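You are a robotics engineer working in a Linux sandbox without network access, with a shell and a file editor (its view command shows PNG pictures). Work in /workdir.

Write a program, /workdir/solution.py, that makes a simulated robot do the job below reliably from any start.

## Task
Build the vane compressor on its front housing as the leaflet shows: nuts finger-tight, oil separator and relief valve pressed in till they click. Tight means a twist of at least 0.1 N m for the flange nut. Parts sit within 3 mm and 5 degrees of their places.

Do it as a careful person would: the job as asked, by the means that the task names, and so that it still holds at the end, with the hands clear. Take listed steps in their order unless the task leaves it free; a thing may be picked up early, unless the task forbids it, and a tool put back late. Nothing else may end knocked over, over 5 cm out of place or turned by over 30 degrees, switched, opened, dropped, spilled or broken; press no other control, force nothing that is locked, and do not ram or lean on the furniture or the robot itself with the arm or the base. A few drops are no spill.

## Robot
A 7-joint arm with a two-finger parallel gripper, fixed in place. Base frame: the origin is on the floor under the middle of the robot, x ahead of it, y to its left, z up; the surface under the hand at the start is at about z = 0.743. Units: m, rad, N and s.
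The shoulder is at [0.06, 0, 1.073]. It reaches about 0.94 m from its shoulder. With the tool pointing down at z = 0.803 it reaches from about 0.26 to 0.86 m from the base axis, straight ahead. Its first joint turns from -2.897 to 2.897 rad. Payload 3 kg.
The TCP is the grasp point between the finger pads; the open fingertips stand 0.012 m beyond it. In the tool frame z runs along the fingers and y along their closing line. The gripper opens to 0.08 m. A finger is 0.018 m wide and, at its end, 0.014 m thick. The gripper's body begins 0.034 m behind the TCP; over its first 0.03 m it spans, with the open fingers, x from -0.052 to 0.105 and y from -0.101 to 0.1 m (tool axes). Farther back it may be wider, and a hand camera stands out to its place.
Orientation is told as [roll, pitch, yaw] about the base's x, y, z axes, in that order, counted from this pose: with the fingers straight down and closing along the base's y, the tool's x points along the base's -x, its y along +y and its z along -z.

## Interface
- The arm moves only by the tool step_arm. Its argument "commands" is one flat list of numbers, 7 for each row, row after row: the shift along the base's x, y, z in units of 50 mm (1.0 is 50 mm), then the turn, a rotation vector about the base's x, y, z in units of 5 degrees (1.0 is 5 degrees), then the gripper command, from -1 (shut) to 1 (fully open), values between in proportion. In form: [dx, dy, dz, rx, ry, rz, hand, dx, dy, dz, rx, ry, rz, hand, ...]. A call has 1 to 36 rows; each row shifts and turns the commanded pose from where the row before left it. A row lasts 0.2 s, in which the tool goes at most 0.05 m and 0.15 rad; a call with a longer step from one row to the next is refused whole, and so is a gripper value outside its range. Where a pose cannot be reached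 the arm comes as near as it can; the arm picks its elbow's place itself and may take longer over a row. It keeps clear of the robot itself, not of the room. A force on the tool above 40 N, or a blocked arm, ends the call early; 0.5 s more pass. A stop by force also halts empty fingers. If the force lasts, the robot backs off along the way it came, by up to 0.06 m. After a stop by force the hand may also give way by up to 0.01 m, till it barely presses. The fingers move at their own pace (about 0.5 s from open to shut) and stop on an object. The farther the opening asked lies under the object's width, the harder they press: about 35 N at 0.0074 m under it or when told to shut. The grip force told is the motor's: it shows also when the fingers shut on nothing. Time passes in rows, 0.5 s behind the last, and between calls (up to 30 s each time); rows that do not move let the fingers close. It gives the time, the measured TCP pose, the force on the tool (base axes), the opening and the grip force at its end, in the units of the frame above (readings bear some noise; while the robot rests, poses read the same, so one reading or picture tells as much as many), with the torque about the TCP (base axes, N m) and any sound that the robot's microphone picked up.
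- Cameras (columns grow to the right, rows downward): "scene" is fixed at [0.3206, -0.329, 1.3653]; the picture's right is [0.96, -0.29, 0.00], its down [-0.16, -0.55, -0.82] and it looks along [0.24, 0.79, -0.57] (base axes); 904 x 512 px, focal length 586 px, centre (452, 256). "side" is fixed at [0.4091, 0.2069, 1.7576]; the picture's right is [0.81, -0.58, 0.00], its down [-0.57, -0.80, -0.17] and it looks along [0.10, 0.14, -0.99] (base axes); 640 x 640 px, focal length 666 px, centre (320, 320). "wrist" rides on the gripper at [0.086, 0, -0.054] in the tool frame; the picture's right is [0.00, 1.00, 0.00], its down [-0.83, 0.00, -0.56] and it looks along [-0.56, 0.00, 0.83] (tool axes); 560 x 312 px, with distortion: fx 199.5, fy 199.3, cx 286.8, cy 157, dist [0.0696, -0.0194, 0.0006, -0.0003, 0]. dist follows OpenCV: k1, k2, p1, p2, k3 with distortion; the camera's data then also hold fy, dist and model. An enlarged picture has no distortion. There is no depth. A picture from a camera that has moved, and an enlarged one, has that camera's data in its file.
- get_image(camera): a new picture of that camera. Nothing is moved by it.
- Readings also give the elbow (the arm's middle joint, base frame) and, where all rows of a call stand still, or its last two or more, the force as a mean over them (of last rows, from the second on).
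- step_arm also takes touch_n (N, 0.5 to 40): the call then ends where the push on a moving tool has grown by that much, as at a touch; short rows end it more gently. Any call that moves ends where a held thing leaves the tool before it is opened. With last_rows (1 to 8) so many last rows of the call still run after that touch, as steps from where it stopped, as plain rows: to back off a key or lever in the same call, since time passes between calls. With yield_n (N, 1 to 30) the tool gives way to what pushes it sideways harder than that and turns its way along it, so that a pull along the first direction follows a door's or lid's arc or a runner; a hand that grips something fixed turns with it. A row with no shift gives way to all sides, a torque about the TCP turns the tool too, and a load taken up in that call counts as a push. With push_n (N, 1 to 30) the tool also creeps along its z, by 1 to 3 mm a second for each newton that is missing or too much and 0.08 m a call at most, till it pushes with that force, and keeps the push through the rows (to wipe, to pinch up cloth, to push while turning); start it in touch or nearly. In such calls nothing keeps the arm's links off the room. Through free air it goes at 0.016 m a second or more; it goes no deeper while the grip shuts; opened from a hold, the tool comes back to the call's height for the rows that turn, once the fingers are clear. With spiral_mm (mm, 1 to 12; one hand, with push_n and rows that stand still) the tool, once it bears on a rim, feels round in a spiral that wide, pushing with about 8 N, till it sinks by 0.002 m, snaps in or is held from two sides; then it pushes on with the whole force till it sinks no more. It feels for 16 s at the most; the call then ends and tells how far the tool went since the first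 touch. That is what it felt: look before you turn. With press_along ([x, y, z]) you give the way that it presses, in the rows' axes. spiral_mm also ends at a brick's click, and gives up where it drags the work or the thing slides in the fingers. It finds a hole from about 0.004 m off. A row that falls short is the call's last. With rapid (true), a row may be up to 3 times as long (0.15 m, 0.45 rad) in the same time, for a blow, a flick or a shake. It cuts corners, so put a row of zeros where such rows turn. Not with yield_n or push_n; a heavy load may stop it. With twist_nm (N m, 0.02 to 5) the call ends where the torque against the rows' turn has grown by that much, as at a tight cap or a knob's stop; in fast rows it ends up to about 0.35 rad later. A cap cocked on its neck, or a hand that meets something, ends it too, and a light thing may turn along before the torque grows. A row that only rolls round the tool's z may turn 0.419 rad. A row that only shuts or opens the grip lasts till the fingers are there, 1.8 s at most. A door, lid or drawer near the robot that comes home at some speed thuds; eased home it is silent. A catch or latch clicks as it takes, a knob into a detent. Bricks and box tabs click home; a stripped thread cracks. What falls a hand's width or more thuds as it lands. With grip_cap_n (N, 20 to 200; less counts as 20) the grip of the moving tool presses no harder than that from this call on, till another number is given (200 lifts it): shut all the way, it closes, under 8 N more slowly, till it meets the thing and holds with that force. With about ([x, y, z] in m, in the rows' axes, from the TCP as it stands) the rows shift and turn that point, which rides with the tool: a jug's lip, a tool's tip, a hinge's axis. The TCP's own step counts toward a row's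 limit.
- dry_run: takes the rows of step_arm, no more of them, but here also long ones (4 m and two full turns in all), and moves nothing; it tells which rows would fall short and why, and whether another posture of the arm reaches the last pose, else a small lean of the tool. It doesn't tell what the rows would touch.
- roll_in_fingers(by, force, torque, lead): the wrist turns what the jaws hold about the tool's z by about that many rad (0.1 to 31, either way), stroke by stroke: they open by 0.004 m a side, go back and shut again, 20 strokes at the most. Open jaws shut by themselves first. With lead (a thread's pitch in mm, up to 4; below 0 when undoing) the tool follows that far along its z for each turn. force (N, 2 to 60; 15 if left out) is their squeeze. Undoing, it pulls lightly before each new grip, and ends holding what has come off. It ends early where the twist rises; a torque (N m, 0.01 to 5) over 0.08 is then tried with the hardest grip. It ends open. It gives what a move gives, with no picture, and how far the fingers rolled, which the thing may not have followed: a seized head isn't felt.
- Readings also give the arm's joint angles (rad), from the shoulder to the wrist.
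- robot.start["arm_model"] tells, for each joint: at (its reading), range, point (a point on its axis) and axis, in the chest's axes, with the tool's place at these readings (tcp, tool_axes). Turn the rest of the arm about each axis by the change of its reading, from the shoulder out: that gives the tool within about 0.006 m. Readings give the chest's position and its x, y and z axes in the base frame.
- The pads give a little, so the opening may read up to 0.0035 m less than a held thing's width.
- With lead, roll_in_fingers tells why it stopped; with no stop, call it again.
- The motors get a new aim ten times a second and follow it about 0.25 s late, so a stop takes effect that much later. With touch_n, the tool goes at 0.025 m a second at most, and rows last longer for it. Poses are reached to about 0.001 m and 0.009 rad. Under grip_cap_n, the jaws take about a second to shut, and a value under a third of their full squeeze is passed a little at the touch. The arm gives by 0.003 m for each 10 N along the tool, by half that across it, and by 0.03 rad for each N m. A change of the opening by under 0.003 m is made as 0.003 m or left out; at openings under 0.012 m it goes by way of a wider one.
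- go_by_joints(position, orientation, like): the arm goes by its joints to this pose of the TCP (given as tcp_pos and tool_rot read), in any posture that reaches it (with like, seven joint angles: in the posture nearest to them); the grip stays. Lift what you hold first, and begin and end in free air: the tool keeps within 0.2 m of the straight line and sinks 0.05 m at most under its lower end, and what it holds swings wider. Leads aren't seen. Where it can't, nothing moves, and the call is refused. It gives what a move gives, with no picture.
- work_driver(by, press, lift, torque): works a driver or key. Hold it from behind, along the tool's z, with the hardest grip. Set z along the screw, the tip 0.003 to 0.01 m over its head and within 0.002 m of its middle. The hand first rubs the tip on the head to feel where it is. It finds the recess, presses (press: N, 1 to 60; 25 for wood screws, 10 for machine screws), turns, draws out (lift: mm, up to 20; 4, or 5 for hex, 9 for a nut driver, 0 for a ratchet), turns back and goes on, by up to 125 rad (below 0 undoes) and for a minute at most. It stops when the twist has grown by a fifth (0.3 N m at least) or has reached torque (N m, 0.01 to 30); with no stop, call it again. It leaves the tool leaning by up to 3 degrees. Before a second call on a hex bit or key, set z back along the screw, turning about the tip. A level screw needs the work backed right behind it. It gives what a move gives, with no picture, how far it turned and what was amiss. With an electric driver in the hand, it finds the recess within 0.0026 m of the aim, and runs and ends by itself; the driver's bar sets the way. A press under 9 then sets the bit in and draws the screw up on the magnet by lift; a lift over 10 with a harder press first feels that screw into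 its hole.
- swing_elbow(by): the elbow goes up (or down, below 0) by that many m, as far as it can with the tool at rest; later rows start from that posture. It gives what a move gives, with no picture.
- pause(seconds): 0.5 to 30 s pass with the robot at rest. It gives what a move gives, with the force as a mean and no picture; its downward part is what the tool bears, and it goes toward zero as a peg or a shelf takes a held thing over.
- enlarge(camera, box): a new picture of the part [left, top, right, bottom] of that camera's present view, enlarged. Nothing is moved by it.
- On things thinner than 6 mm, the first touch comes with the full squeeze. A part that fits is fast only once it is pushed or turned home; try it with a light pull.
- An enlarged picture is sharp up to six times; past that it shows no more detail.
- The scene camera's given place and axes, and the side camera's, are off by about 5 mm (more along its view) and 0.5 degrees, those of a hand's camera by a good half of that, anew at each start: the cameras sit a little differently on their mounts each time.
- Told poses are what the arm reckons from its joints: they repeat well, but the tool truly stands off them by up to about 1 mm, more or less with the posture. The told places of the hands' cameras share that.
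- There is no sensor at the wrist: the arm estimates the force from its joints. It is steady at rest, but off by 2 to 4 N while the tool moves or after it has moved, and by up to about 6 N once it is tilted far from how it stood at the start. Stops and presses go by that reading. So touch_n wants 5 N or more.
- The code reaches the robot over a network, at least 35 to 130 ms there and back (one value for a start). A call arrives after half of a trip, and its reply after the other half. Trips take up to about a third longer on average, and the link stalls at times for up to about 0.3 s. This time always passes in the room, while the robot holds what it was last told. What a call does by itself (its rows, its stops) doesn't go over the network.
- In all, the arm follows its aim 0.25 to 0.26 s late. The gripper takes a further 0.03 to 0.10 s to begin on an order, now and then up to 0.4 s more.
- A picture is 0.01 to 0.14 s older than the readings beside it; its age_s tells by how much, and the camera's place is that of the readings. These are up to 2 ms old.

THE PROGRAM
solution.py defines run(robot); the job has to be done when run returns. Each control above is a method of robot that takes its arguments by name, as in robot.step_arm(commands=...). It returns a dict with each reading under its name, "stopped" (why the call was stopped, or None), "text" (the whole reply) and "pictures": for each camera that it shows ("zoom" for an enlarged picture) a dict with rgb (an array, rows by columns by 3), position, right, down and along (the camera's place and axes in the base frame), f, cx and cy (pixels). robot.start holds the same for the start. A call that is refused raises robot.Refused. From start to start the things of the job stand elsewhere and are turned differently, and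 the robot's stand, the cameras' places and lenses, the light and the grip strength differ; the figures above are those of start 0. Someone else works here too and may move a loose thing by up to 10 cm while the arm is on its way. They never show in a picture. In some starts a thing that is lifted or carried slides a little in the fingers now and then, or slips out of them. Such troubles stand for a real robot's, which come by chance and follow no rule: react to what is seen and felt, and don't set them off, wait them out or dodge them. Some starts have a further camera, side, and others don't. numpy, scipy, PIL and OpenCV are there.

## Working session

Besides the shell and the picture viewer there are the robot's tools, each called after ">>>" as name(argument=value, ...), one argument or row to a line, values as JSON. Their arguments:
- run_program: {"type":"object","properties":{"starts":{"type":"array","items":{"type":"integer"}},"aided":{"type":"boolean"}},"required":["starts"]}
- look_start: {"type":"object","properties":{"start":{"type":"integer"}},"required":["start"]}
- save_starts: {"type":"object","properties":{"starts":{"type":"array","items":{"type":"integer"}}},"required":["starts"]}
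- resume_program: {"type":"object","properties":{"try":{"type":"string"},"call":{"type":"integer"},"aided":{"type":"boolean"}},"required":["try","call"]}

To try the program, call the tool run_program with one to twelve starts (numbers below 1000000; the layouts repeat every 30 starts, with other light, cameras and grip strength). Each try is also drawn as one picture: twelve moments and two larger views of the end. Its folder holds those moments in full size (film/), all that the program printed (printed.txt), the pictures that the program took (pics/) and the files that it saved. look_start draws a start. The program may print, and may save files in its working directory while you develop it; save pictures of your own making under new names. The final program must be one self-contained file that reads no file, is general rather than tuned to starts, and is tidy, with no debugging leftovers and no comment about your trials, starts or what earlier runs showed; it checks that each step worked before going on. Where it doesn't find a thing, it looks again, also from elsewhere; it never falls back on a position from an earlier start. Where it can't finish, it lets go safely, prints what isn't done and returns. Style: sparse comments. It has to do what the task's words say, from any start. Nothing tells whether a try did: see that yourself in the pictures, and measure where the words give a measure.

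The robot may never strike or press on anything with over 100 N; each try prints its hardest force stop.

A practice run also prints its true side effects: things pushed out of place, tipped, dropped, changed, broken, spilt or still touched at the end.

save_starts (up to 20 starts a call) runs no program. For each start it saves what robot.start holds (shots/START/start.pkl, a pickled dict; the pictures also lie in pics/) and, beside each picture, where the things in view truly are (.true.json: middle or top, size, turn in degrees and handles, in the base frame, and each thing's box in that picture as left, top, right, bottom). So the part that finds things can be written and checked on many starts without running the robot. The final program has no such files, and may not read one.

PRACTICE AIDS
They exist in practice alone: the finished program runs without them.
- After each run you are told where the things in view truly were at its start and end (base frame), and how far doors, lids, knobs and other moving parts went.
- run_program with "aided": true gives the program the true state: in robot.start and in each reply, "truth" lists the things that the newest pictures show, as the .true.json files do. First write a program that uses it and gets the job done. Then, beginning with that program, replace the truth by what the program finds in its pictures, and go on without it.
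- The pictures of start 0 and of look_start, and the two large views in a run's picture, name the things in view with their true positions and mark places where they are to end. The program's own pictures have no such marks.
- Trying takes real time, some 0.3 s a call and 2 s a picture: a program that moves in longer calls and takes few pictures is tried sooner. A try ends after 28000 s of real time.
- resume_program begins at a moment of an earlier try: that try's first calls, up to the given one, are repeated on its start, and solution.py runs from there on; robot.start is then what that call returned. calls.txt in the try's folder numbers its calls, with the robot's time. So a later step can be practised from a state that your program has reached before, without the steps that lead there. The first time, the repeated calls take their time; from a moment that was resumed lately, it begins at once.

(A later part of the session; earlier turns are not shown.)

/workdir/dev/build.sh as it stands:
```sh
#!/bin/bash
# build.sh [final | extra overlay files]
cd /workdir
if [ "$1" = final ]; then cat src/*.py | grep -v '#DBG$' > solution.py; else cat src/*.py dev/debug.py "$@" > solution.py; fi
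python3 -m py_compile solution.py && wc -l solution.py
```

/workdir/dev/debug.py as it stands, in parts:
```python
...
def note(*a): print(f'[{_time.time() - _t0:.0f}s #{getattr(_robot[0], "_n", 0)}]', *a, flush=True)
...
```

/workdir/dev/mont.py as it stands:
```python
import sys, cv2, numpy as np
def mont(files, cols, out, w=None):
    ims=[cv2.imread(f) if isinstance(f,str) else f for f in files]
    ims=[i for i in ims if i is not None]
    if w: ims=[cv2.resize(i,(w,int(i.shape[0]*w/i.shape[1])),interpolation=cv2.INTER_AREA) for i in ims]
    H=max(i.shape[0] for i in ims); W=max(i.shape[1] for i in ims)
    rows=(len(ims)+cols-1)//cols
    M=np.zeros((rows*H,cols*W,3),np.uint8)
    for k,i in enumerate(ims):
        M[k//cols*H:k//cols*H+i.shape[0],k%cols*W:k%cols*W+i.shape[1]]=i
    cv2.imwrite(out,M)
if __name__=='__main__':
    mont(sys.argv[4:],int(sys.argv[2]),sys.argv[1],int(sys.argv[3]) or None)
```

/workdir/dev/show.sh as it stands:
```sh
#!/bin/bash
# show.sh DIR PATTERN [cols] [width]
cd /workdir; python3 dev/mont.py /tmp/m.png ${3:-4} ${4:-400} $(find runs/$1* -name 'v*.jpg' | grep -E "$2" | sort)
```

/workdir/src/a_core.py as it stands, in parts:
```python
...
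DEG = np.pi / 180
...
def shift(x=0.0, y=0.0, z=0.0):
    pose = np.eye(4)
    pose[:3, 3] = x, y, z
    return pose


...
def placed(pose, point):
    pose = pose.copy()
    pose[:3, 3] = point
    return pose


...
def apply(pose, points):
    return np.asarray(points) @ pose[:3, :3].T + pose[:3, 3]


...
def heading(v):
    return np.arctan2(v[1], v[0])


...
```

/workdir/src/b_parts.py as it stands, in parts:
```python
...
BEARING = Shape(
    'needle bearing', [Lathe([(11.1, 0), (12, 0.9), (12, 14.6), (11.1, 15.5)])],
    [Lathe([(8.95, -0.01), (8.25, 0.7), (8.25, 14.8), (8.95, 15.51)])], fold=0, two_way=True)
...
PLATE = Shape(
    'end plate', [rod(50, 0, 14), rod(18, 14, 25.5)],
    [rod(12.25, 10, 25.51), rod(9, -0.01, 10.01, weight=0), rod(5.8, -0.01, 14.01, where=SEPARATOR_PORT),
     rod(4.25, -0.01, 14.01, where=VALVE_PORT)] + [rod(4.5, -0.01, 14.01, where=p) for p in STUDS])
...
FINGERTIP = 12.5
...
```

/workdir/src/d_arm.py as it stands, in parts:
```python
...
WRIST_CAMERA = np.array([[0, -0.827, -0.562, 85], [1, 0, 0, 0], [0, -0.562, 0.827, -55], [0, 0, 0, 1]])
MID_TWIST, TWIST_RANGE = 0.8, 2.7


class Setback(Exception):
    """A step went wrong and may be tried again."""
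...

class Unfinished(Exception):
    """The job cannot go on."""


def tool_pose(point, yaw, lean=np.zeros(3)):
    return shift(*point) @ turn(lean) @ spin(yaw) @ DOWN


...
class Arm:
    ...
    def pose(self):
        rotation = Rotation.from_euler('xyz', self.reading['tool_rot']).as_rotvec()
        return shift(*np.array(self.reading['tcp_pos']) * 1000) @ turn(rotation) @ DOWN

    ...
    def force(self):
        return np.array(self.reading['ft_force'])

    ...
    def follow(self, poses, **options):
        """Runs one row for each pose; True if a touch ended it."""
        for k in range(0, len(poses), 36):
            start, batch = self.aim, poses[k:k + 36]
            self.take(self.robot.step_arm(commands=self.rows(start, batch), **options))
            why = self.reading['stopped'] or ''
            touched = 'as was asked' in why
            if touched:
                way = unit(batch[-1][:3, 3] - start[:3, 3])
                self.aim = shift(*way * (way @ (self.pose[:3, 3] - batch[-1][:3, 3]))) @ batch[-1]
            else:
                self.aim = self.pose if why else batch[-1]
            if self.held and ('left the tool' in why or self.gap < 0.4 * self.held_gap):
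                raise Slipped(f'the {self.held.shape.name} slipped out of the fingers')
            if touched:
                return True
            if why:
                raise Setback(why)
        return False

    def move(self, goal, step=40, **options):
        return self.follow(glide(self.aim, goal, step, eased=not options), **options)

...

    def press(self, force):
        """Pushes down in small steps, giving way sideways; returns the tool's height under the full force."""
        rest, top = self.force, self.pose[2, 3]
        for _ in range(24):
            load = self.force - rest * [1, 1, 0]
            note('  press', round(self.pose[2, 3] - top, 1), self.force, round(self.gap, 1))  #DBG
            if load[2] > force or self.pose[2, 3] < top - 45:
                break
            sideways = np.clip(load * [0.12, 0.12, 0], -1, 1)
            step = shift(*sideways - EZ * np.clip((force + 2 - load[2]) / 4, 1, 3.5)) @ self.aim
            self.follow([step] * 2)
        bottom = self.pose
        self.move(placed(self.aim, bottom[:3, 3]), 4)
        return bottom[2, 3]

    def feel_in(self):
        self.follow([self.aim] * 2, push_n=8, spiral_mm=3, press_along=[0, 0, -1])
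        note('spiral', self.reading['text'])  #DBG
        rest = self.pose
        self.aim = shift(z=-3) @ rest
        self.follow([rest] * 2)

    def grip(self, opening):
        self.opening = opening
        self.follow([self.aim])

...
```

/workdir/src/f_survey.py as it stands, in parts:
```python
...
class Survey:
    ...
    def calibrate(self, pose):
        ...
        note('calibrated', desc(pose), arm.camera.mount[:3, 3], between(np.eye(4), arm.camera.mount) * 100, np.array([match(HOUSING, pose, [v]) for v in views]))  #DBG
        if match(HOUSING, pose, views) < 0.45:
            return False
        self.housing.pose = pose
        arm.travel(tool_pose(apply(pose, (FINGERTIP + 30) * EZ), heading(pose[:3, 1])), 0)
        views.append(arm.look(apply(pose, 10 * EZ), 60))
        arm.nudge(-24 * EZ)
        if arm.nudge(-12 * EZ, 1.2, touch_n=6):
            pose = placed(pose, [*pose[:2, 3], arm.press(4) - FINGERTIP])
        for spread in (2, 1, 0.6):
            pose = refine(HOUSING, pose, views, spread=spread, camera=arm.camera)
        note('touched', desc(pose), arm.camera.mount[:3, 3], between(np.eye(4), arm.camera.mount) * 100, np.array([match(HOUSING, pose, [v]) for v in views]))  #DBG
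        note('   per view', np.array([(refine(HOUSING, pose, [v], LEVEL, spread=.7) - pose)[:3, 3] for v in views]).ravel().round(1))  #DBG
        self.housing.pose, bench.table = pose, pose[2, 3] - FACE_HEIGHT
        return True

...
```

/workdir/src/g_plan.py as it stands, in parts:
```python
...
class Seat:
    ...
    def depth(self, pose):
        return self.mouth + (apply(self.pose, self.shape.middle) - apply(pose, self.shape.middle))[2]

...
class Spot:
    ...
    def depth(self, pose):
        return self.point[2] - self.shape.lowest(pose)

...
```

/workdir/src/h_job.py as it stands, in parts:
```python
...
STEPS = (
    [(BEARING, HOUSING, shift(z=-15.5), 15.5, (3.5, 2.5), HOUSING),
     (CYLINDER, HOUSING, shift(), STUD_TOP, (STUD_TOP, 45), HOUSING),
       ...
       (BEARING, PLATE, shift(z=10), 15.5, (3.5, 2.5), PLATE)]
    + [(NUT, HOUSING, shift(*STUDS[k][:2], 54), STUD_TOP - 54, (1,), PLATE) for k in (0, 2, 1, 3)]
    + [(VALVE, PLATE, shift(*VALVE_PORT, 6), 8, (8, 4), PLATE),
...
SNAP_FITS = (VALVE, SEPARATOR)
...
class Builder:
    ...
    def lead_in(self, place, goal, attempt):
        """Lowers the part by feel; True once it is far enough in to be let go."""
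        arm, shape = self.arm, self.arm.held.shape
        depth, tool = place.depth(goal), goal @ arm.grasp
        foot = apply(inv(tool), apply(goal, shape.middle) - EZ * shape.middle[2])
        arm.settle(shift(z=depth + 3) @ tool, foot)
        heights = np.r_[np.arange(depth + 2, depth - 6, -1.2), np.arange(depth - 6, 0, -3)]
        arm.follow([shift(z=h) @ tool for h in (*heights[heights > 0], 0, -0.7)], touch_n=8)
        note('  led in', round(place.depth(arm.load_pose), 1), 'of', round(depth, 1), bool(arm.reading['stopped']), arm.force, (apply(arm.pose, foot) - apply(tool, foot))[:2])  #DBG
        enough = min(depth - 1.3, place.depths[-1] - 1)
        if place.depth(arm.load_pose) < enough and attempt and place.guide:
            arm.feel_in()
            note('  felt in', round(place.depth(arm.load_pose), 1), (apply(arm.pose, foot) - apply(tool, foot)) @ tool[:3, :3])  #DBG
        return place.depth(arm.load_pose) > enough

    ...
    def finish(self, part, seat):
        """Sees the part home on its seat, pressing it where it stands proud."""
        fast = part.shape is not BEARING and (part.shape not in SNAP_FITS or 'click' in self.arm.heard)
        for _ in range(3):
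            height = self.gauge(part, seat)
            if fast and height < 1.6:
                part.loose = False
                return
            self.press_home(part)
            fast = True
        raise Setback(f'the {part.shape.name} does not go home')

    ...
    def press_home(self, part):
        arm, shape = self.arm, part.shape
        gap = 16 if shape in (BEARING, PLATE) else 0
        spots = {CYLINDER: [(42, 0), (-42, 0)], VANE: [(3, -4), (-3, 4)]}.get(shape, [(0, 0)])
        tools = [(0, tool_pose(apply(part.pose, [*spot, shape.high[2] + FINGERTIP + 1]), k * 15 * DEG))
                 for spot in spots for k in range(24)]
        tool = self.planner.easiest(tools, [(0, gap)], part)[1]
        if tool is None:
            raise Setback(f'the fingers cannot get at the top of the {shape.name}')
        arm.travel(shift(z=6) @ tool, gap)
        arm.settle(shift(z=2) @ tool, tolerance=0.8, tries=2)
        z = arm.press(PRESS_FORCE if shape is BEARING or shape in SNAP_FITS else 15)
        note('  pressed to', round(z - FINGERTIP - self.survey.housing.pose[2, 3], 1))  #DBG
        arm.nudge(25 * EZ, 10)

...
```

```bash
cd /workdir; ls runs/015_start1 | head -20; grep -v '^$' runs/015_start1/printed.txt | cut -c1-260 | head -150
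```

```text
calls.txt
film
film.png
pics
printed.txt
solution.py
v001_recheck.jpg
v001_recheck.pkl
v002_hover.jpg
v002_hover.pkl
v003_hover.jpg
v003_hover.pkl
v004_hover.jpg
v004_hover.pkl
v005_hover.jpg
v005_hover.pkl
v006_gauge.jpg
v006_gauge.pkl
v007_gauge.jpg
v007_gauge.pkl
[8s #1] housing 0.7 (604.6,-184.8,810.1) yaw -102.0 tilt 0.0
[16s #3] housing close 0.77
[34s #21] calibrated (609.7,-184.8,811.2) yaw -102.1 tilt 0.0 [-1.78  0.01 -0.26] [-0.64  0.28 -0.19] [0.8  0.8  0.76 0.68 0.69 0.79 0.75 0.79]
[38s #25]   press 0.0 [ 0.5 -1.9 -0.4] 0.0
[38s #26]   press 0.0 [-1.2 -1.2  4. ] 0.0
[39s #27]   press 0.0 [-2.  -1.1  6.2] 0.0
[40s #28] touched (609.7,-184.8,811.4) yaw -102.1 tilt 0.0 [-1.78  0.15 -0.45] [-0.64  0.29 -0.22] [0.8  0.8  0.75 0.66 0.71 0.79 0.74 0.79 0.79]
[40s #28]    per view [-0.1 -0.   0.1  0.  -0.  -0.  -0.   0.1 -0.  -0.2 -0.1 -0.3  0.1 -0.   0.4  0.  -0.  -0.1 -0.1  0.   0.2 -0.  -0.   0.2  0.1 -0.  -0.2]
[99s #75] leaflet [0.53, 0.15, 0.18] (-16.7,181.2,-62.0) yaw -0.6 tilt 0.0
[105s #75] tray [0.73, 0.55, 0.24] (208.3,-35.0,-62.0) yaw 89.8 tilt 0.0
[105s #75]     oval cylinder 0.81 (-315.9,-74.9,-62.0) yaw -172.8 tilt 0.0 True
[105s #75]     end plate 0.77 (-179.7,83.1,-62.0) yaw -3.6 tilt 0.0 True
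[105s #75]     slotted rotor 0.7 (61.8,-236.9,-62.0) yaw 139.8 tilt 0.0 True
[108s #75]     needle bearing 0.66 (-262.6,168.6,-62.0) yaw 32.1 tilt 0.0 True
[108s #75]     needle bearing 0.64 (-208.4,-113.3,-62.0) yaw 7.8 tilt 0.0 True
[108s #75]     flange nut 0.62 (-118.5,-52.1,-62.0) yaw 137.2 tilt 0.0 True
[108s #75]     valve sleeve 0.6 (307.4,17.0,-62.0) yaw -172.0 tilt 0.0 True
[108s #75]     flange nut 0.6 (-3.4,-143.1,-62.0) yaw 96.9 tilt 0.0 True
[108s #75]     flange nut 0.59 (-60.4,-132.8,-62.0) yaw 123.6 tilt 0.0 True
[108s #75]     flange nut 0.59 (42.4,-126.2,-62.0) yaw 98.7 tilt 0.0 True
[108s #75]     valve sleeve 0.59 (-188.2,-62.5,-62.0) yaw -9.6 tilt 0.0 True
[108s #75]     flange nut 0.34 (377.3,185.8,-62.0) yaw 134.8 tilt 0.0 False
[108s #75]     flange nut 0.34 (377.1,186.0,-62.0) yaw 133.2 tilt 0.0 False
[108s #75] ===== needle bearing 0 109.3
[115s #76] plan 1.36 Seat True part (-262.6,168.6,-62.0) yaw 32.1 tilt 0.0 grasp (0.0,0.0,17.0) yaw 0.0 tilt 0.0 38 lean 0 strain 0.4
[119s #79]   recheck 0.83 [-0.33  0.24 -0.  ] 0.0
        < v001_recheck
[121s #83]   settled 1 [0.23 0.04 0.11] [ 0.07  0.39 -0.45]
[122s #84]   gripped 22.9 33.4 [ 1.  0. -1.]
[129s #88]   in hand 0.71 [ 0.   -0.18  0.69] [-0.  0.  0.]
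[129s #88]   in hand 0.71 [ 0.15 -0.18  0.58] [-0.  0.  0.]
[129s #88]   in hand 0.73 [-0.06 -0.17  0.7 ] [-0.    0.38  0.  ]
[129s #88]   drift front housing [0.8  0.94 0.5 ] [-0.15 -0.13 -0.  ] 0.0 yaw -12
        < v002_hover
[132s #91]   settled 2 [ 0.15 -0.25  0.39] [0.22 0.06 0.06]
[133s #92]   led in 0.7 of 2.5 True [ 0.7 -0.1  0. ] [ 0.05 -0.35]
[135s #94]   in hand 0.71 [-0.    0.19 -0.45] [-0. -0. -0.]
[135s #94]   in hand 0.71 [-0.25  0.19 -0.27] [-0. -0. -0.]
[135s #94]   in hand 0.71 [-0.24  0.19 -0.27] [-0.   -0.02 -0.  ]
[135s #94]   drift front housing [0.76 0.94 0.49] [-0.36  0.03 -0.01] -0.0 yaw -12
        < v003_hover
[137s #95]   settled 0 [ 0.09 -0.12 -0.36] [0.22 0.06 0.06]
[138s #96]   led in 1.2 of 3.5 True [ 0.6 -1.8  0.4] [ 0.09 -0.42]
stopped in row 2: it sank and bears again, or is held from two sides; the commanded pose is now the measured one
[149s #99]   in hand 0.72 [-0.    0.16 -0.02] [-0. -0.  0.]
[149s #99]   in hand 0.73 [-0.25  0.15  0.17] [-0. -0.  0.]
[149s #99]   in hand 0.74 [-0.1   0.16  0.08] [-0.   -0.34  0.  ]
[149s #99]   drift front housing [0.75 0.92 0.49] [-0.3   0.02 -0.01] 0.0 yaw -12
        < v004_hover
[152s #101]   settled 1 [ 0.42 -0.49 -0.08] [0.06 0.29 0.36]
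[154s #102]   led in 1.3 of 3.5 True [-0.1  0.7 -0.1] [0.02 0.21]
[157s #104]   in hand 0.69 [-0.    0.04 -0.09] [-0. -0. -0.]
[157s #104]   in hand 0.71 [-0.43  0.04  0.24] [-0. -0. -0.]
[157s #104]   in hand 0.72 [-0.25  0.04  0.13] [-0.  -0.4 -0. ]
[157s #104]   drift front housing [0.78 0.93 0.49] [-0.16  0.17 -0.01] -0.1 yaw -12
        < v005_hover
[159s #105]   settled 0 [0.4  0.11 0.14] [0.06 0.29 0.36]
[161s #106]   led in 1.9 of 3.5 True [0.9 0.1 0. ] [-0.    0.11]
[163s #109]   drift front housing [0.72 0.98 0.64] [-0.2   0.03 -0.01] -0.0 yaw -12
[163s #109]   gauge [0.24 0.77 0.84] (0.2,-0.1,0.0) yaw -1.2 tilt 0.0
[164s #109]      raised [(8.7, 0.21), (11.0, 0.26), (11.8, 0.28), (13.7, 0.66)]
        < v006_gauge
[165s #111]   settled 0 [-0.15  0.15 -0.24] [-0.05 -0.19  0.58]
[165s #111]   press 0.0 [ 0.3 -2.1 -0.4] 15.6
[165s #112]   press -3.0 [ 0.3 -0.4  1.9] 15.6
[166s #113]   press -3.3 [-0.8 -0.1  8.1] 15.6
[168s #114]   press -4.9 [-2.3  0.2 11.3] 15.6
[169s #115]   press -6.1 [-3.2 -0.6 15.9] 15.6
[170s #116]   press -7.9 [ 0.3  0.2 18. ] 15.6
[171s #117]   press -11.0 [ 1.  -1.9 17.4] 15.6
[172s #118]   press -14.5 [-1.6 -0.5 18.9] 15.6
stopped in row 2: the force on the tool passed its limit at 40 N (the readings are from after the stop); the commanded pose is now the measured one
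[173s #120]   drift front housing [0.7  0.98 0.51] [-0.24 -0.08 -0.01] 0.1 yaw -15
[173s #120]   gauge [0.76 0.45 0.57] (-0.2,0.4,-0.0) yaw 0.2 tilt 0.0
[173s #120]      raised [(2.4, 0.22), (10.5, 0.06), (13.7, 0.23), (14.1, 0.21)]
        < v007_gauge
the fingers cannot get at the top of the needle bearing
[174s #121]   drift front housing [0.72 0.98 0.5 ] [-0.21 -0.08 -0.01] 0.1 yaw -15
[174s #121]   gauge [0.78 0.41 0.57] (-0.2,0.4,-0.0) yaw 0.2 tilt 0.0
[174s #121]      raised [(2.4, 0.19), (10.4, 0.06), (13.8, 0.22), (14.2, 0.22)]
        < v008_gauge
the fingers cannot get at the top of the needle bearing
[175s #122]   drift front housing [0.67 0.97 0.5 ] [-0.31 -0.07 -0.01] 0.1 yaw -15
[175s #122]   gauge [0.77 0.43 0.57] (-0.2,0.3,-0.0) yaw 0.2 tilt 0.0
[175s #122]      raised [(2.4, 0.19), (10.4, 0.07), (13.8, 0.23), (14.1, 0.21)]
        < v009_gauge
the fingers cannot get at the top of the needle bearing
[176s #123]   drift front housing [0.68 0.97 0.5 ] [-0.31 -0.06 -0.01] 0.1 yaw -15
[176s #123]   gauge [0.76 0.43 0.57] (-0.2,0.4,-0.0) yaw 0.2 tilt 0.0
[176s #123]      raised [(2.3, 0.19), (10.3, 0.1), (13.8, 0.22), (14.1, 0.2)]
        < v010_gauge
the fingers cannot get at the top of the needle bearing
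[177s #124]   drift front housing [0.68 0.97 0.5 ] [-0.22 -0.05 -0.01] 0.1 yaw -15
[177s #124]   gauge [0.77 0.43 0.57] (-0.2,0.3,-0.0) yaw 0.2 tilt 0.0
[177s #124]      raised [(2.2, 0.17), (11.8, 0.1), (13.8, 0.24), (14.1, 0.21)]
        < v011_gauge
the fingers cannot get at the top of the needle bearing
[178s #125]   drift front housing [0.68 0.97 0.5 ] [-0.21 -0.05 -0.01] 0.1 yaw -15
[178s #125]   gauge [0.77 0.45 0.57] (-0.2,0.4,-0.0) yaw 0.2 tilt 0.0
[178s #125]      raised []
        < v012_gauge
the fingers cannot get at the top of the needle bearing
[178s #126]   drift front housing [0.68 0.97 0.5 ] [-0.21 -0.05 -0.01] 0.2 yaw -15
[178s #126]   gauge [0.77 0.43 0.57] (-0.2,0.4,-0.0) yaw 0.2 tilt 0.0
[179s #126]      raised [(2.4, 0.2), (10.4, 0.08), (13.8, 0.24), (14.1, 0.21)]
        < v013_gauge
the fingers cannot get at the top of the needle bearing
[179s #127]   drift front housing [0.68 0.97 0.5 ] [-0.21 -0.05 -0.01] 0.1 yaw -15
[179s #127]   gauge [0.77 0.41 0.57] (-0.2,0.4,-0.0) yaw 0.2 tilt 0.0
[180s #127]      raised [(2.3, 0.19), (11.4, 0.09), (13.8, 0.24), (14.0, 0.21)]
        < v014_gauge
the fingers cannot get at the top of the needle bearing
[180s #128]   drift front housing [0.68 0.97 0.5 ] [-0.21 -0.05 -0.01] 0.1 yaw -15
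[180s #128]   gauge [0.76 0.42 0.57] (-0.2,0.4,-0.0) yaw 0.2 tilt 0.0
[181s #128]      raised [(2.3, 0.19), (10.2, 0.12), (13.8, 0.23), (14.1, 0.2)]
        < v015_gauge
the fingers cannot get at the top of the needle bearing
[181s #129]   drift front housing [0.68 0.97 0.5 ] [-0.21 -0.05 -0.01] 0.1 yaw -15
[181s #129]   gauge [0.76 0.44 0.57] (-0.2,0.4,-0.0) yaw 0.2 tilt 0.0
[182s #129]      raised [(2.4, 0.19), (10.9, 0.09), (13.8, 0.23), (14.1, 0.2)]
        < v016_gauge
the fingers cannot get at the top of the needle bearing
[182s #130]   drift front housing [0.68 0.97 0.5 ] [-0.22 -0.05 -0.01] 0.2 yaw -15
[182s #130]   gauge [0.77 0.41 0.57] (-0.2,0.4,-0.0) yaw 0.2 tilt 0.0
[182s #130]      raised [(2.4, 0.19), (11.2, 0.09), (13.5, 0.18), (14.1, 0.22)]
        < v017_gauge
the fingers cannot get at the top of the needle bearing
[183s #131]   drift front housing [0.68 0.97 0.5 ] [-0.22 -0.05 -0.01] 0.2 yaw -15
[183s #131]   gauge [0.77 0.41 0.57] (-0.2,0.4,-0.0) yaw 0.2 tilt 0.0
[183s #131]      raised [(2.4, 0.19), (10.4, 0.11), (13.8, 0.24), (14.1, 0.21)]
        < v018_gauge
the fingers cannot get at the top of the needle bearing
Stopped: the needle bearing could not be fitted
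Not fitted: needle bearing, oval cylinder, slotted rotor, vane, vane, vane, vane, vane, valve sleeve, valve sleeve, end plate, needle bearing, flange nut, flange nut, flange nut, flange nut, relief valve, oil separator
[187s #134] END
```

```bash
cd /workdir; dev/show.sh 015_start1 'v00[1267]' 2 560; sed -n '95,100p;117,121p' runs/015_start1/calls.txt | cut -c1-300
```

```text
95 151.9 s step_arm
96 159.8 s step_arm
97 161.1 s step_arm
98 161.2 s enlarge
99 162.7 s step_arm
100 163.6 s step_arm
117 183.6 s step_arm
118 184.5 s step_arm
119 184.6 s enlarge
120 185.0 s enlarge
121 185.5 s enlarge
```

View /tmp/m.png

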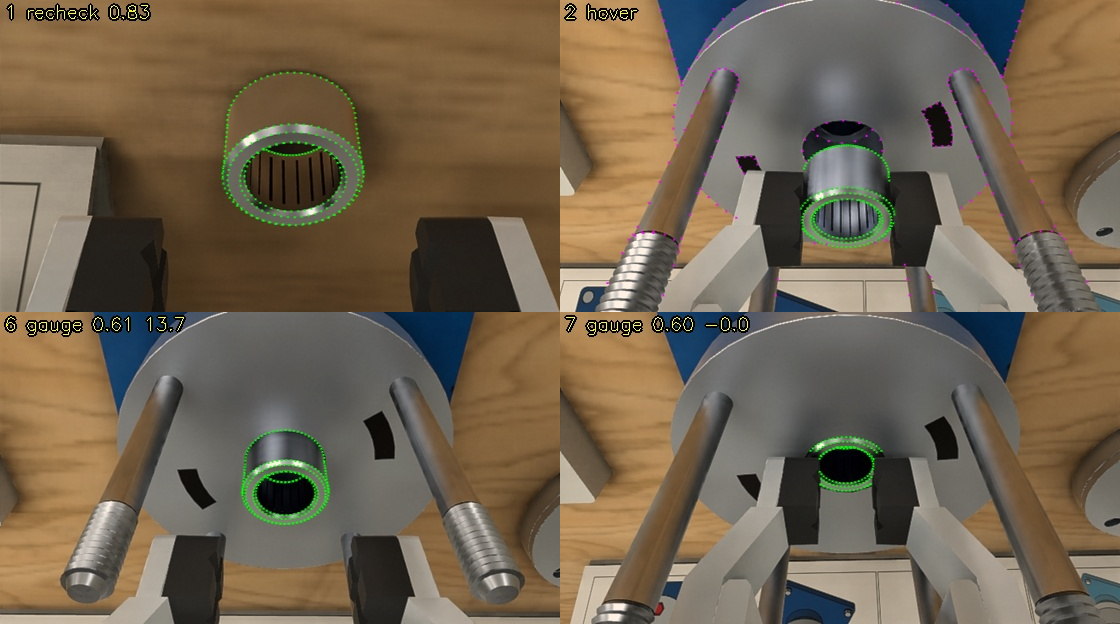

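```bash
cd /workdir && python3 - <<'E'
p='src/d_arm.py'; s=open(p).read()
i=s.index("    def press(self, force):"); j=s.index("    def grip(self, opening):")
s=s[:i]+'''    def press(self, force):
        """Pushes down in small steps, giving way sideways, till the tool stands still under the force."""
        bias, top = self.force * [1, 1, 0], self.pose[2, 3]
        low, still = top, False
        for _ in range(30):
            load = self.force - bias
            note('  press', round(low - top, 1), round(low - self.aim[2, 3], 1), self.force, round(self.gap, 1))  #DBG
            if still and load[2] > force - 1 or low < top - 45:
                break
            down = np.clip(force / STIFFNESS - (low - self.aim[2, 3]), still, 5)
            try:
                self.follow([shift(*np.clip(load[:2] * 0.12, -1, 1), -down) @ self.aim] * 3)
            except Blocked:
                break
            low, still = self.pose[2, 3], low - self.pose[2, 3] < 0.2
        self.move(placed(self.aim, self.pose[:3, 3]), 4)

    def feel_in(self):
        with suppress(Blocked):
            self.follow([self.aim] * 2, push_n=8, spiral_mm=3, press_along=[0, 0, -1])
        note('spiral', self.reading['text'][-330:])  #DBG
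        self.aim = self.pose

'''+s[j:]
s=s.replace("                raise Setback(why)","                raise Blocked(why)")
s=s.replace('''class Unfinished''','''class Blocked(Setback):
    """The robot ended a move early."""


class Unfinished''')
s=s.replace("MID_TWIST, TWIST_RANGE = 0.8, 2.7","MID_TWIST, TWIST_RANGE = 0.8, 2.7\nSTIFFNESS = 3.4")
open(p,'w').write(s)
p='src/f_survey.py'; s=open(p).read()
s=s.replace("            pose = placed(pose, [*pose[:2, 3], arm.press(4) - FINGERTIP])","            pose = placed(pose, [*pose[:2, 3], arm.pose[2, 3] - FINGERTIP])")
open(p,'w').write(s)
p='src/h_job.py'; s=open(p).read()
s=s.replace('''        tools = [(0, tool_pose(apply(part.pose, [*spot, shape.high[2] + FINGERTIP + 1]), k * 15 * DEG))
''','''        yaw = heading(self.survey.housing.pose[:3, 0])
        tools = [(0, tool_pose(apply(part.pose, [*spot, shape.high[2] + FINGERTIP + 1]), yaw + k * 15 * DEG))
''')
s=s.replace("        z = arm.press(","        arm.press(").replace("round(z - FINGERTIP","round(arm.pose[2, 3] - FINGERTIP")
s=s.replace("(3.5, 2.5)","(2.5, 1.7)")
s=s.replace('''        enough = min(depth - 1.3, place.depths[-1] - 1)
''','''        enough = place.depths[-1] - 1
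        if place.depth(arm.load_pose) < enough and place.guide:
            arm.press(9)
            note('  eased in', round(place.depth(arm.load_pose), 1))  #DBG
''')
s=s.replace("STUD_TOP - 54, (1,), PLATE)","STUD_TOP - 54, (2, 0.7), PLATE)")
s=s.replace('''        fast = part.shape is not BEARING and (part.shape not in SNAP_FITS or 'click' in self.arm.heard)
''','''        fast = part.shape is not BEARING and (part.shape not in SNAP_FITS or 'click' in self.arm.heard)
''')
open(p,'w').write(s)
E
dev/build.sh
```

```text
1781 solution.py
```

>>> run_program(
  starts=[1],
  aided=true,
)

```text
start 1: the program ran to its end; ended at 665 s after 414 calls; force stops 2, the hardest at 46 N; side effects: none; picture: runs/016_start1/film.png
truly, at the start (base frame, m): needle bearing middle [0.83, 0.036, 0.757], turned 88.0 degrees; needle bearing middle [0.543, 0.042, 0.757], turned -103.0 degrees; oval cylinder middle [0.603, 0.139, 0.77], turned 85.0 degrees; slotted rotor middle [0.365, -0.196, 0.802], turned 38.0 degrees; vane middle [0.487, -0.318, 0.774], turned -12.0 degrees; vane middle [0.481, -0.343, 0.774], turned -12.0 degrees; vane middle [0.476, -0.369, 0.774], turned -12.0 degrees; vane middle [0.47, -0.394, 0.774], turned -12.0 degrees; vane middle [0.465, -0.419, 0.774], turned -12.0 degrees; valve sleeve middle [0.561, -0.489, 0.769], turned -2.0 degrees; valve sleeve middle [0.588, 0.012, 0.769], turned 16.0 degrees; end plate middle [0.729, -0.027, 0.763], turned -106.0 degrees; flange nut middle [0.584, -0.058, 0.759], turned -146.0 degrees; flange nut middle [0.492, -0.098, 0.759], turned -97.0 degrees; flange nut middle [0.471, -0.152, 0.759], turned -126.0 degrees; flange nut middle [0.478, -0.2, 0.759], turned -64.0 degrees
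truly, at the end (base frame, m): needle bearing middle [0.61, -0.185, 0.804], turned 92.0 degrees; needle bearing middle [0.543, 0.042, 0.757], turned -103.0 degrees; oval cylinder middle [0.61, -0.185, 0.832], turned -102.0 degrees; slotted rotor middle [0.61, -0.185, 0.826], turned 39.0 degrees; vane middle [0.486, -0.384, 0.77], turned -99.0 degrees; vane middle [0.491, -0.397, 0.772], turned -99.0 degrees; vane middle [0.623, -0.182, 0.86], turned 148.0 degrees; vane middle [0.613, -0.203, 0.831], turned 75.0 degrees; vane middle [0.475, -0.433, 0.77], turned 74.0 degrees; valve sleeve middle [0.561, -0.489, 0.769], turned -2.0 degrees; valve sleeve middle [0.588, 0.012, 0.769], turned 16.0 degrees; end plate middle [0.729, -0.027, 0.763], turned -106.0 degrees; flange nut middle [0.584, -0.058, 0.759], turned -146.0 degrees; flange nut middle [0.492, -0.098, 0.759], turned -97.0 degrees; flange nut middle [0.471, -0.152, 0.759], turned -126.0 degrees; flange nut middle [0.478, -0.2, 0.759], turned -64.0 degrees
```

```bash
cd /workdir; cat > dev/log.sh <<'E'
#!/bin/bash
# log.sh RUN FROM TO [exclude regex]
cd /workdir; grep -v '^$' runs/$1*/printed.txt | sed -n "/$2/,/$3/p" | grep -Ev "${4:-settled|press |raised}" | sed -E 's/^\[([0-9]+)s #([0-9]+)\] +/\1 #\2 /; s/ +/ /g; s/\[ /[/g; s/-?0\. /0 /g' | sed -z 's/\n < v/ <v/g' | cut -c1-${5:-200}
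E
chmod +x dev/log.sh; dev/log.sh 016 '== needle' 'END' | head -110
```

```text
91 #72 ===== needle bearing 0 97.5
97 #73 plan 1.44 Seat True part (-262.6,168.4,-62.0) yaw -64.8 tilt 0.0 grasp (0.0,0.0,17.0) yaw 0.0 tilt 0.0 38 lean 0 strain 0.39
101 #76 recheck 0.79 [-0.06 0.59 0 ] 0.0 <v001_recheck
103 #80 gripped 22.6 32.8 [0.8 -0.1 -1. ]
112 #84 in hand 0.68 [0 0 0.42] [0 0 -0.]
112 #84 in hand 0.68 [0.08 0 0.36] [0 0 -0.]
113 #84 in hand 0.69 [-0.09 0 0.46] [0 0.35 0 ]
113 #84 drift front housing [0.78 0.92 0.49] [-0.11 0 -0.01] 0.0 yaw -12 <v002_hover
117 #87 led in 1.1 of 2.5 False [-0.1 -0.1 3.1] [-0.21 0.06]
119 #90 drift front housing [0.7 0.98 0.64] [0.06 0.06 -0.01] 0.0 yaw -12
119 #90 gauge [0.18 0.81 0.83] (-0.0,-0.4,-0.0) yaw -4.8 tilt 0.0 <v003_gauge
160 #123 pressed to 0.0
162 #125 drift front housing [0.75 0.99 0.59] [0.11 0 -0.01] -0.0 yaw -12
162 #125 gauge [0.75 0.61 0.84] (-0.3,0.3,-0.0) yaw 7.4 tilt 0.0 <v004_gauge
162 #126 TRUTH needle bearing [0.1 0.3 -7.4] 194.2 1 [-15.39 0.61]
162 #126 ===== oval cylinder 1 173.8
162 #126 plan 0.57 Seat True part (-315.9,-75.2,-62.0) yaw -172.8 tilt 0.0 grasp (-41.5,0.0,33.5) yaw 90.0 tilt 0.0 30.8 lean 0 strain 0
168 #129 recheck 0.85 [0.15 -0.3 0 ] -0.1 <v005_recheck
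173 #134 gripped 16.9 33.0 [-0.5 -0.3 0.6]
186 #137 in hand 0.78 [0 0.11 -0.93] [0 0 -0.52]
186 #137 in hand 0.81 [-0.28 0.24 -0.82] [0 0 -0.5]
186 #137 in hand 0.83 [-0.23 0.22 -0.79] [0.15 -0.21 -0.44]
186 #137 drift front housing [0.7 0.9 0.43] [-0.22 0.51 0 ] -0.0 yaw -12 <v006_hover
195 #139 led in 61.7 of 61.4 False [0.9 0.5 -4.8] [-0.17 -0.65]
197 #142 drift front housing [0.64 0.94 0.57] [-0.46 0.04 0 ] -0.1 yaw -12
197 #142 gauge [0.74 0.99 0.77] (0.4,-0.5,-0.0) yaw -0.1 tilt 0.0 <v007_gauge
197 #143 TRUTH oval cylinder [1.3 -0.5 20.6] 0.2 0 [0.61 40.61]
197 #143 ===== slotted rotor 2 209.1
198 #143 plan 0.16 Seat True part (62.0,-237.0,-62.0) yaw 139.8 tilt 0.0 grasp (0.0,0.0,93.5) yaw 0.0 tilt 0.0 30 lean 0 strain 0
200 #146 recheck 0.75 [-0.13 0.12 0 ] -0.1 <v008_recheck
203 #151 gripped 15.9 33.2 [-0.1 -0.4 -0.4]
209 #154 in hand 0.65 [0 0.1 -0.11] [0 0 0.41]
209 #154 in hand 0.65 [0.05 0.11 -0.15] [0 0 0.4]
209 #154 in hand 0.67 [0.01 0.09 0.07] [-0.04 -0.37 0.27]
209 #154 drift oval cylinder [0.72 0.98 0.59] [-0.07 0.14 0 ] 0.0 yaw -30 <v009_hover
216 #157 led in 39.7 of 40.0 False [-0.4 0 -1.6] [0.33 -0.1 ]
218 #160 drift oval cylinder [0.75 0.99 0.73] [0.01 -0.12 0 ] -0.1 yaw -31
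218 #160 gauge [0.73 0.87 0.87] (-0.4,-0.3,0.0) yaw 0.1 tilt 0.0 <v010_gauge
219 #161 TRUTH slotted rotor [0.1 0.3 14.6] 144.2 0 [-37.39 66.61]
219 #161 ===== vane 3 235.5
222 #161 plan 1.53 Seat True part (234.3,-92.0,-57.0) yaw 89.9 tilt 0.0 grasp (-2.3,0.0,39.5) yaw 0.0 tilt 0.0 12 lean 0 strain 0
226 #164 recheck 0.8 [-0.32 0.73 0 ] 1.2 <v011_recheck
230 #168 gripped 3.1 33.4 [0.5 0.4 -0.5]
240 #171 in hand 0.63 [0 0.14 -0.01] [0 0 0.]
240 #171 in hand 0.71 [3.71 0.13 -2.17] [0 0 0.]
240 #171 in hand 0.71 [4.27 0.12 -2.66] [0 3.03 0 ]
240 #171 drift slotted rotor [0.7 0.85 0.59] [-0.01 -0.01 0 ] -0.2 yaw 78 <v012_hover
248 #174 led in 25.5 of 25.0 False [-0.1 -0.2 0.4] [-0.24 0.18]
250 #177 drift slotted rotor [0.71 0.85 0.64] [-0.26 -0.09 0 ] -0.1 yaw 78
250 #177 gauge [0.56 0.97 0.57] (-1.8,0.2,-0.0) yaw -1.7 tilt 0.0 <v013_gauge
285 #187 pressed to 39.5
287 #189 drift slotted rotor [0.77 0.85 0.42] [0.22 -0.33 0 ] 0.0 yaw 93
287 #189 gauge [0.58 0.96 0.28] (-1.7,-0.2,0.0) yaw 0.7 tilt 0.0 <v014_gauge
314 #197 pressed to 39.6
315 #199 drift slotted rotor [0.77 0.85 0.41] [0.19 -0.49 0 ] 0.1 yaw 93
315 #199 gauge [0.64 0.98 0.28] (-1.7,-0.2,0.0) yaw -0.4 tilt 0.0 <v015_gauge
320 #202 drift slotted rotor [0.79 0.85 0.94] [0.07 -0.07 0 ] -0.0 yaw -12
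320 #202 gauge [0.5 0.78 0.35] (-0.2,0.4,0.0) yaw 1.2 tilt 0.0 <v016_gauge
322 #203 TRUTH vane [15.9 7.8 19.6] 180.2 0 [0.61 39.61]
322 #203 ===== vane 4 295.8
323 #203 plan 1.46 Seat True part (260.3,-92.1,-57.0) yaw 89.9 tilt 0.0 grasp (2.3,0.0,39.5) yaw 0.0 tilt 0.0 18 lean 0 strain 0
326 #205 recheck 0.78 [-0.49 0.66 0 ] 1.6 <v017_recheck
329 #209 gripped 3.1 33.0 [0.9 0.9 -0.9]
338 #212 in hand 0.68 [0 0.1 -10.86] [0 0 0.]
338 #212 in hand 0.71 [3.61 0.18 -13.49] [0 0 0.]
338 #212 in hand 0.71 [2.94 0.16 -13.84] [0 10.75 0 ]
338 #212 drift slotted rotor [0.76 0.84 0.83] [0 0.01 0 ] -0.0 yaw -30 <v018_hover
340 #214 in hand 0.66 [0 0.15 -11.7 ] [0 0 0.]
340 #214 in hand 0.68 [2.24 0.19 -15.11] [0 0 0.]
340 #214 in hand 0.67 [2.57 0.17 -12.44] [0 9.02 0 ]
340 #214 drift slotted rotor [0.75 0.84 0.82] [-0.09 0.17 0 ] -0.1 yaw -31 <v019_hover
342 #216 in hand 0.51 [0 -0.06 2.93] [0 0 0.]
342 #216 in hand 0.59 [4.45 0 2.63] [0 0 0.]
342 #216 in hand 0.61 [4.02 -0.01 4.11] [0 2.66 0 ]
343 #216 drift slotted rotor [0.75 0.85 0.85] [0.12 0.04 0 ] 0.1 yaw -31 <v020_hover
345 #218 in hand 0.7 [0 0.12 2.16] [0 0 0.]
345 #218 in hand 0.73 [2.04 0.15 0.81] [0 0 0.]
345 #218 in hand 0.67 [3.66 0.15 1.33] [0 -11.79 0 ]
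345 #218 drift slotted rotor [0.77 0.83 0.83] [0.08 -0.04 0 ] -0.0 yaw -31 <v021_hover
351 #220 in hand 0.82 [0 -0.28 1.5 ] [0 0 0.]
351 #220 in hand 0.83 [1.53 -0.25 0.52] [0 0 0.]
351 #220 in hand 0.85 [2.35 -0.25 0.41] [0 -3.77 0 ]
351 #220 drift tray [0.79 0.98 0.42] [0.01 -0.25 0 ] -0.2 yaw -13 <v022_hover
356 #222 led in 11.5 of 11.0 False [1.1 0.9 -0.9] [0.2 -0.18]
359 #224 plan 1.51 Seat True part (208.3,-92.0,-57.0) yaw 89.9 tilt 0.0 grasp (2.3,0.0,39.5) yaw 0.0 tilt 0.0 12 lean 0 strain 0
360 #226 recheck 0.76 [-0.44 0.51 0 ] 1.5 <v023_recheck
363 #230 gripped 3.1 33.9 [-0.5 -0.8 -1.5]
371 #233 in hand 0.58 [0 -0.12 0.32] [0 0 0.]
371 #233 in hand 0.73 [5.79 0.05 -3.21] [0 0 0.]
371 #233 in hand 0.71 [5.27 0.06 -2.18] [0 -7.12 0 ]
371 #233 drift slotted rotor [0.76 0.83 0.84] [-0.06 -0.17 0 ] -0.0 yaw -31 <v024_hover
379 #235 in hand 0.65 [0 0.13 0.36] [0 0 0.]
379 #235 in hand 0.7 [2.42 0.17 -1.52] [0 0 0.]
379 #235 in hand 0.7 [2.76 0.19 -2.08] [0 2.35 0 ]
379 #235 drift slotted rotor [0.73 0.84 0.54] [-0.07 -0.19 0 ] 0.2 yaw 149 <v025_hover
385 #239 led in 2.8 of 7.0 True [1.1 0.2 -0.6] [-0.23 0.12]
396 #243 eased in 2.7
398 #245 in hand 0.77 [0 0.11 -7.23] [0 0 0.]
398 #245 in hand 0.77 [-0.08 0.11 -7.1 ] [0 0 0.]
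398 #245 in hand 0.8 [0.93 0.1 -4.64] [0 11.82 0 ]
398 #245 drift slotted rotor [0.77 0.86 0.52] [0.21 -0.34 0 ] 0.0 yaw 150 <v026_hover
400 #247 in hand 0.81 [0 -0.09 -0.23] [0 0 0.]
400 #247 in hand 0.81 [0.91 -0.06 -1.68] [0 0 0.]
400 #247 in hand 0.84 [1.56 -0.07 0.68] [0 9.62 0 ]
401 #247 drift slotted rotor [0.78 0.87 0.58] [0.3 -0.31 0 ] 0.0 yaw 150 <v027_hover
405 #250 led in 7.9 of 7.0 False [0.5 -1.4 -1.5] [0.48 -0.4 ]
407 #253 drift slotted rotor [0.63 0.76 0.76] [0.13 -0.18 0 ] 0.2 yaw 150
407 #253 gauge [0.2 0.98 0.34] (13.2,0.3,0.0) yaw -2.9 tilt 0.0 <v028_gauge
425 #264 pressed to 66.3
426 #266 drift slotted rotor [0.7 0.74 0.78] [0.16 0.11 0 ] -0.0 yaw 138
```

```bash
cd /workdir; dev/show.sh 016 'v0(11|12|13|16|18|19|22|24|28)' 3 520; grep -v '^$' runs/016*/printed.txt | grep -E "#(9[2-9]|1[01][0-9])\]" | grep press | cut -c1-70 | head -24
```

```text
[121s #92]   press 0.0 -0.3 [-0.2 -1.4 -0.4] 15.6
[122s #93]   press -3.3 1.4 [-0.2 -0.4  3.1] 15.6
[124s #94]   press -5.2 4.5 [-0.6  0.6  7.7] 15.6
[125s #95]   press -6.6 7.7 [-4.3  0.2 16.2] 15.6
[126s #96]   press -7.7 8.0 [-3.6 -0.1 16.5] 15.6
[127s #97]   press -7.8 9.0 [-4.5  0.2 18.6] 15.6
[129s #98]   press -8.0 9.8 [-2.5  0.5 18.7] 15.6
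[130s #99]   press -8.8 10.0 [-1.3  0.  19.2] 15.6
[131s #100]   press -8.8 10.0 [-1.4 -0.1 19. ] 15.6
[133s #101]   press -9.9 9.9 [-2.1  0.1 17.5] 15.6
[134s #102]   press -10.0 9.8 [-0.2 -1.8 16.7] 15.6
[135s #103]   press -10.9 9.9 [-1.3 -1.9 16.8] 15.6
[136s #104]   press -10.9 9.9 [-1.2 -1.7 16.8] 15.6
[137s #105]   press -11.5 10.3 [-0.9 -2.9 18.2] 15.6
[139s #106]   press -11.5 10.3 [-0.8 -3.  18. ] 15.6
[140s #107]   press -12.9 9.9 [ 1.1 -0.3 17.4] 15.6
[141s #108]   press -13.1 9.7 [-1.1 -1.1 17.6] 15.6
[142s #109]   press -13.1 9.7 [-1.  -1.2 17.5] 15.6
[143s #110]   press -13.7 10.1 [ 0.5 -1.2 17.7] 15.6
[145s #111]   press -13.9 9.9 [-3.  -0.8 17.8] 15.6
[146s #112]   press -14.0 9.8 [ 0.5 -1.3 17.1] 15.6
[147s #113]   press -14.7 10.1 [-2.1 -2.5 17.5] 15.6
[148s #114]   press -14.8 10.0 [ 0.6 -1.9 16.4] 15.6
[150s #115]   press -16.1 9.7 [-0.1  0.8 17.6] 15.6
```

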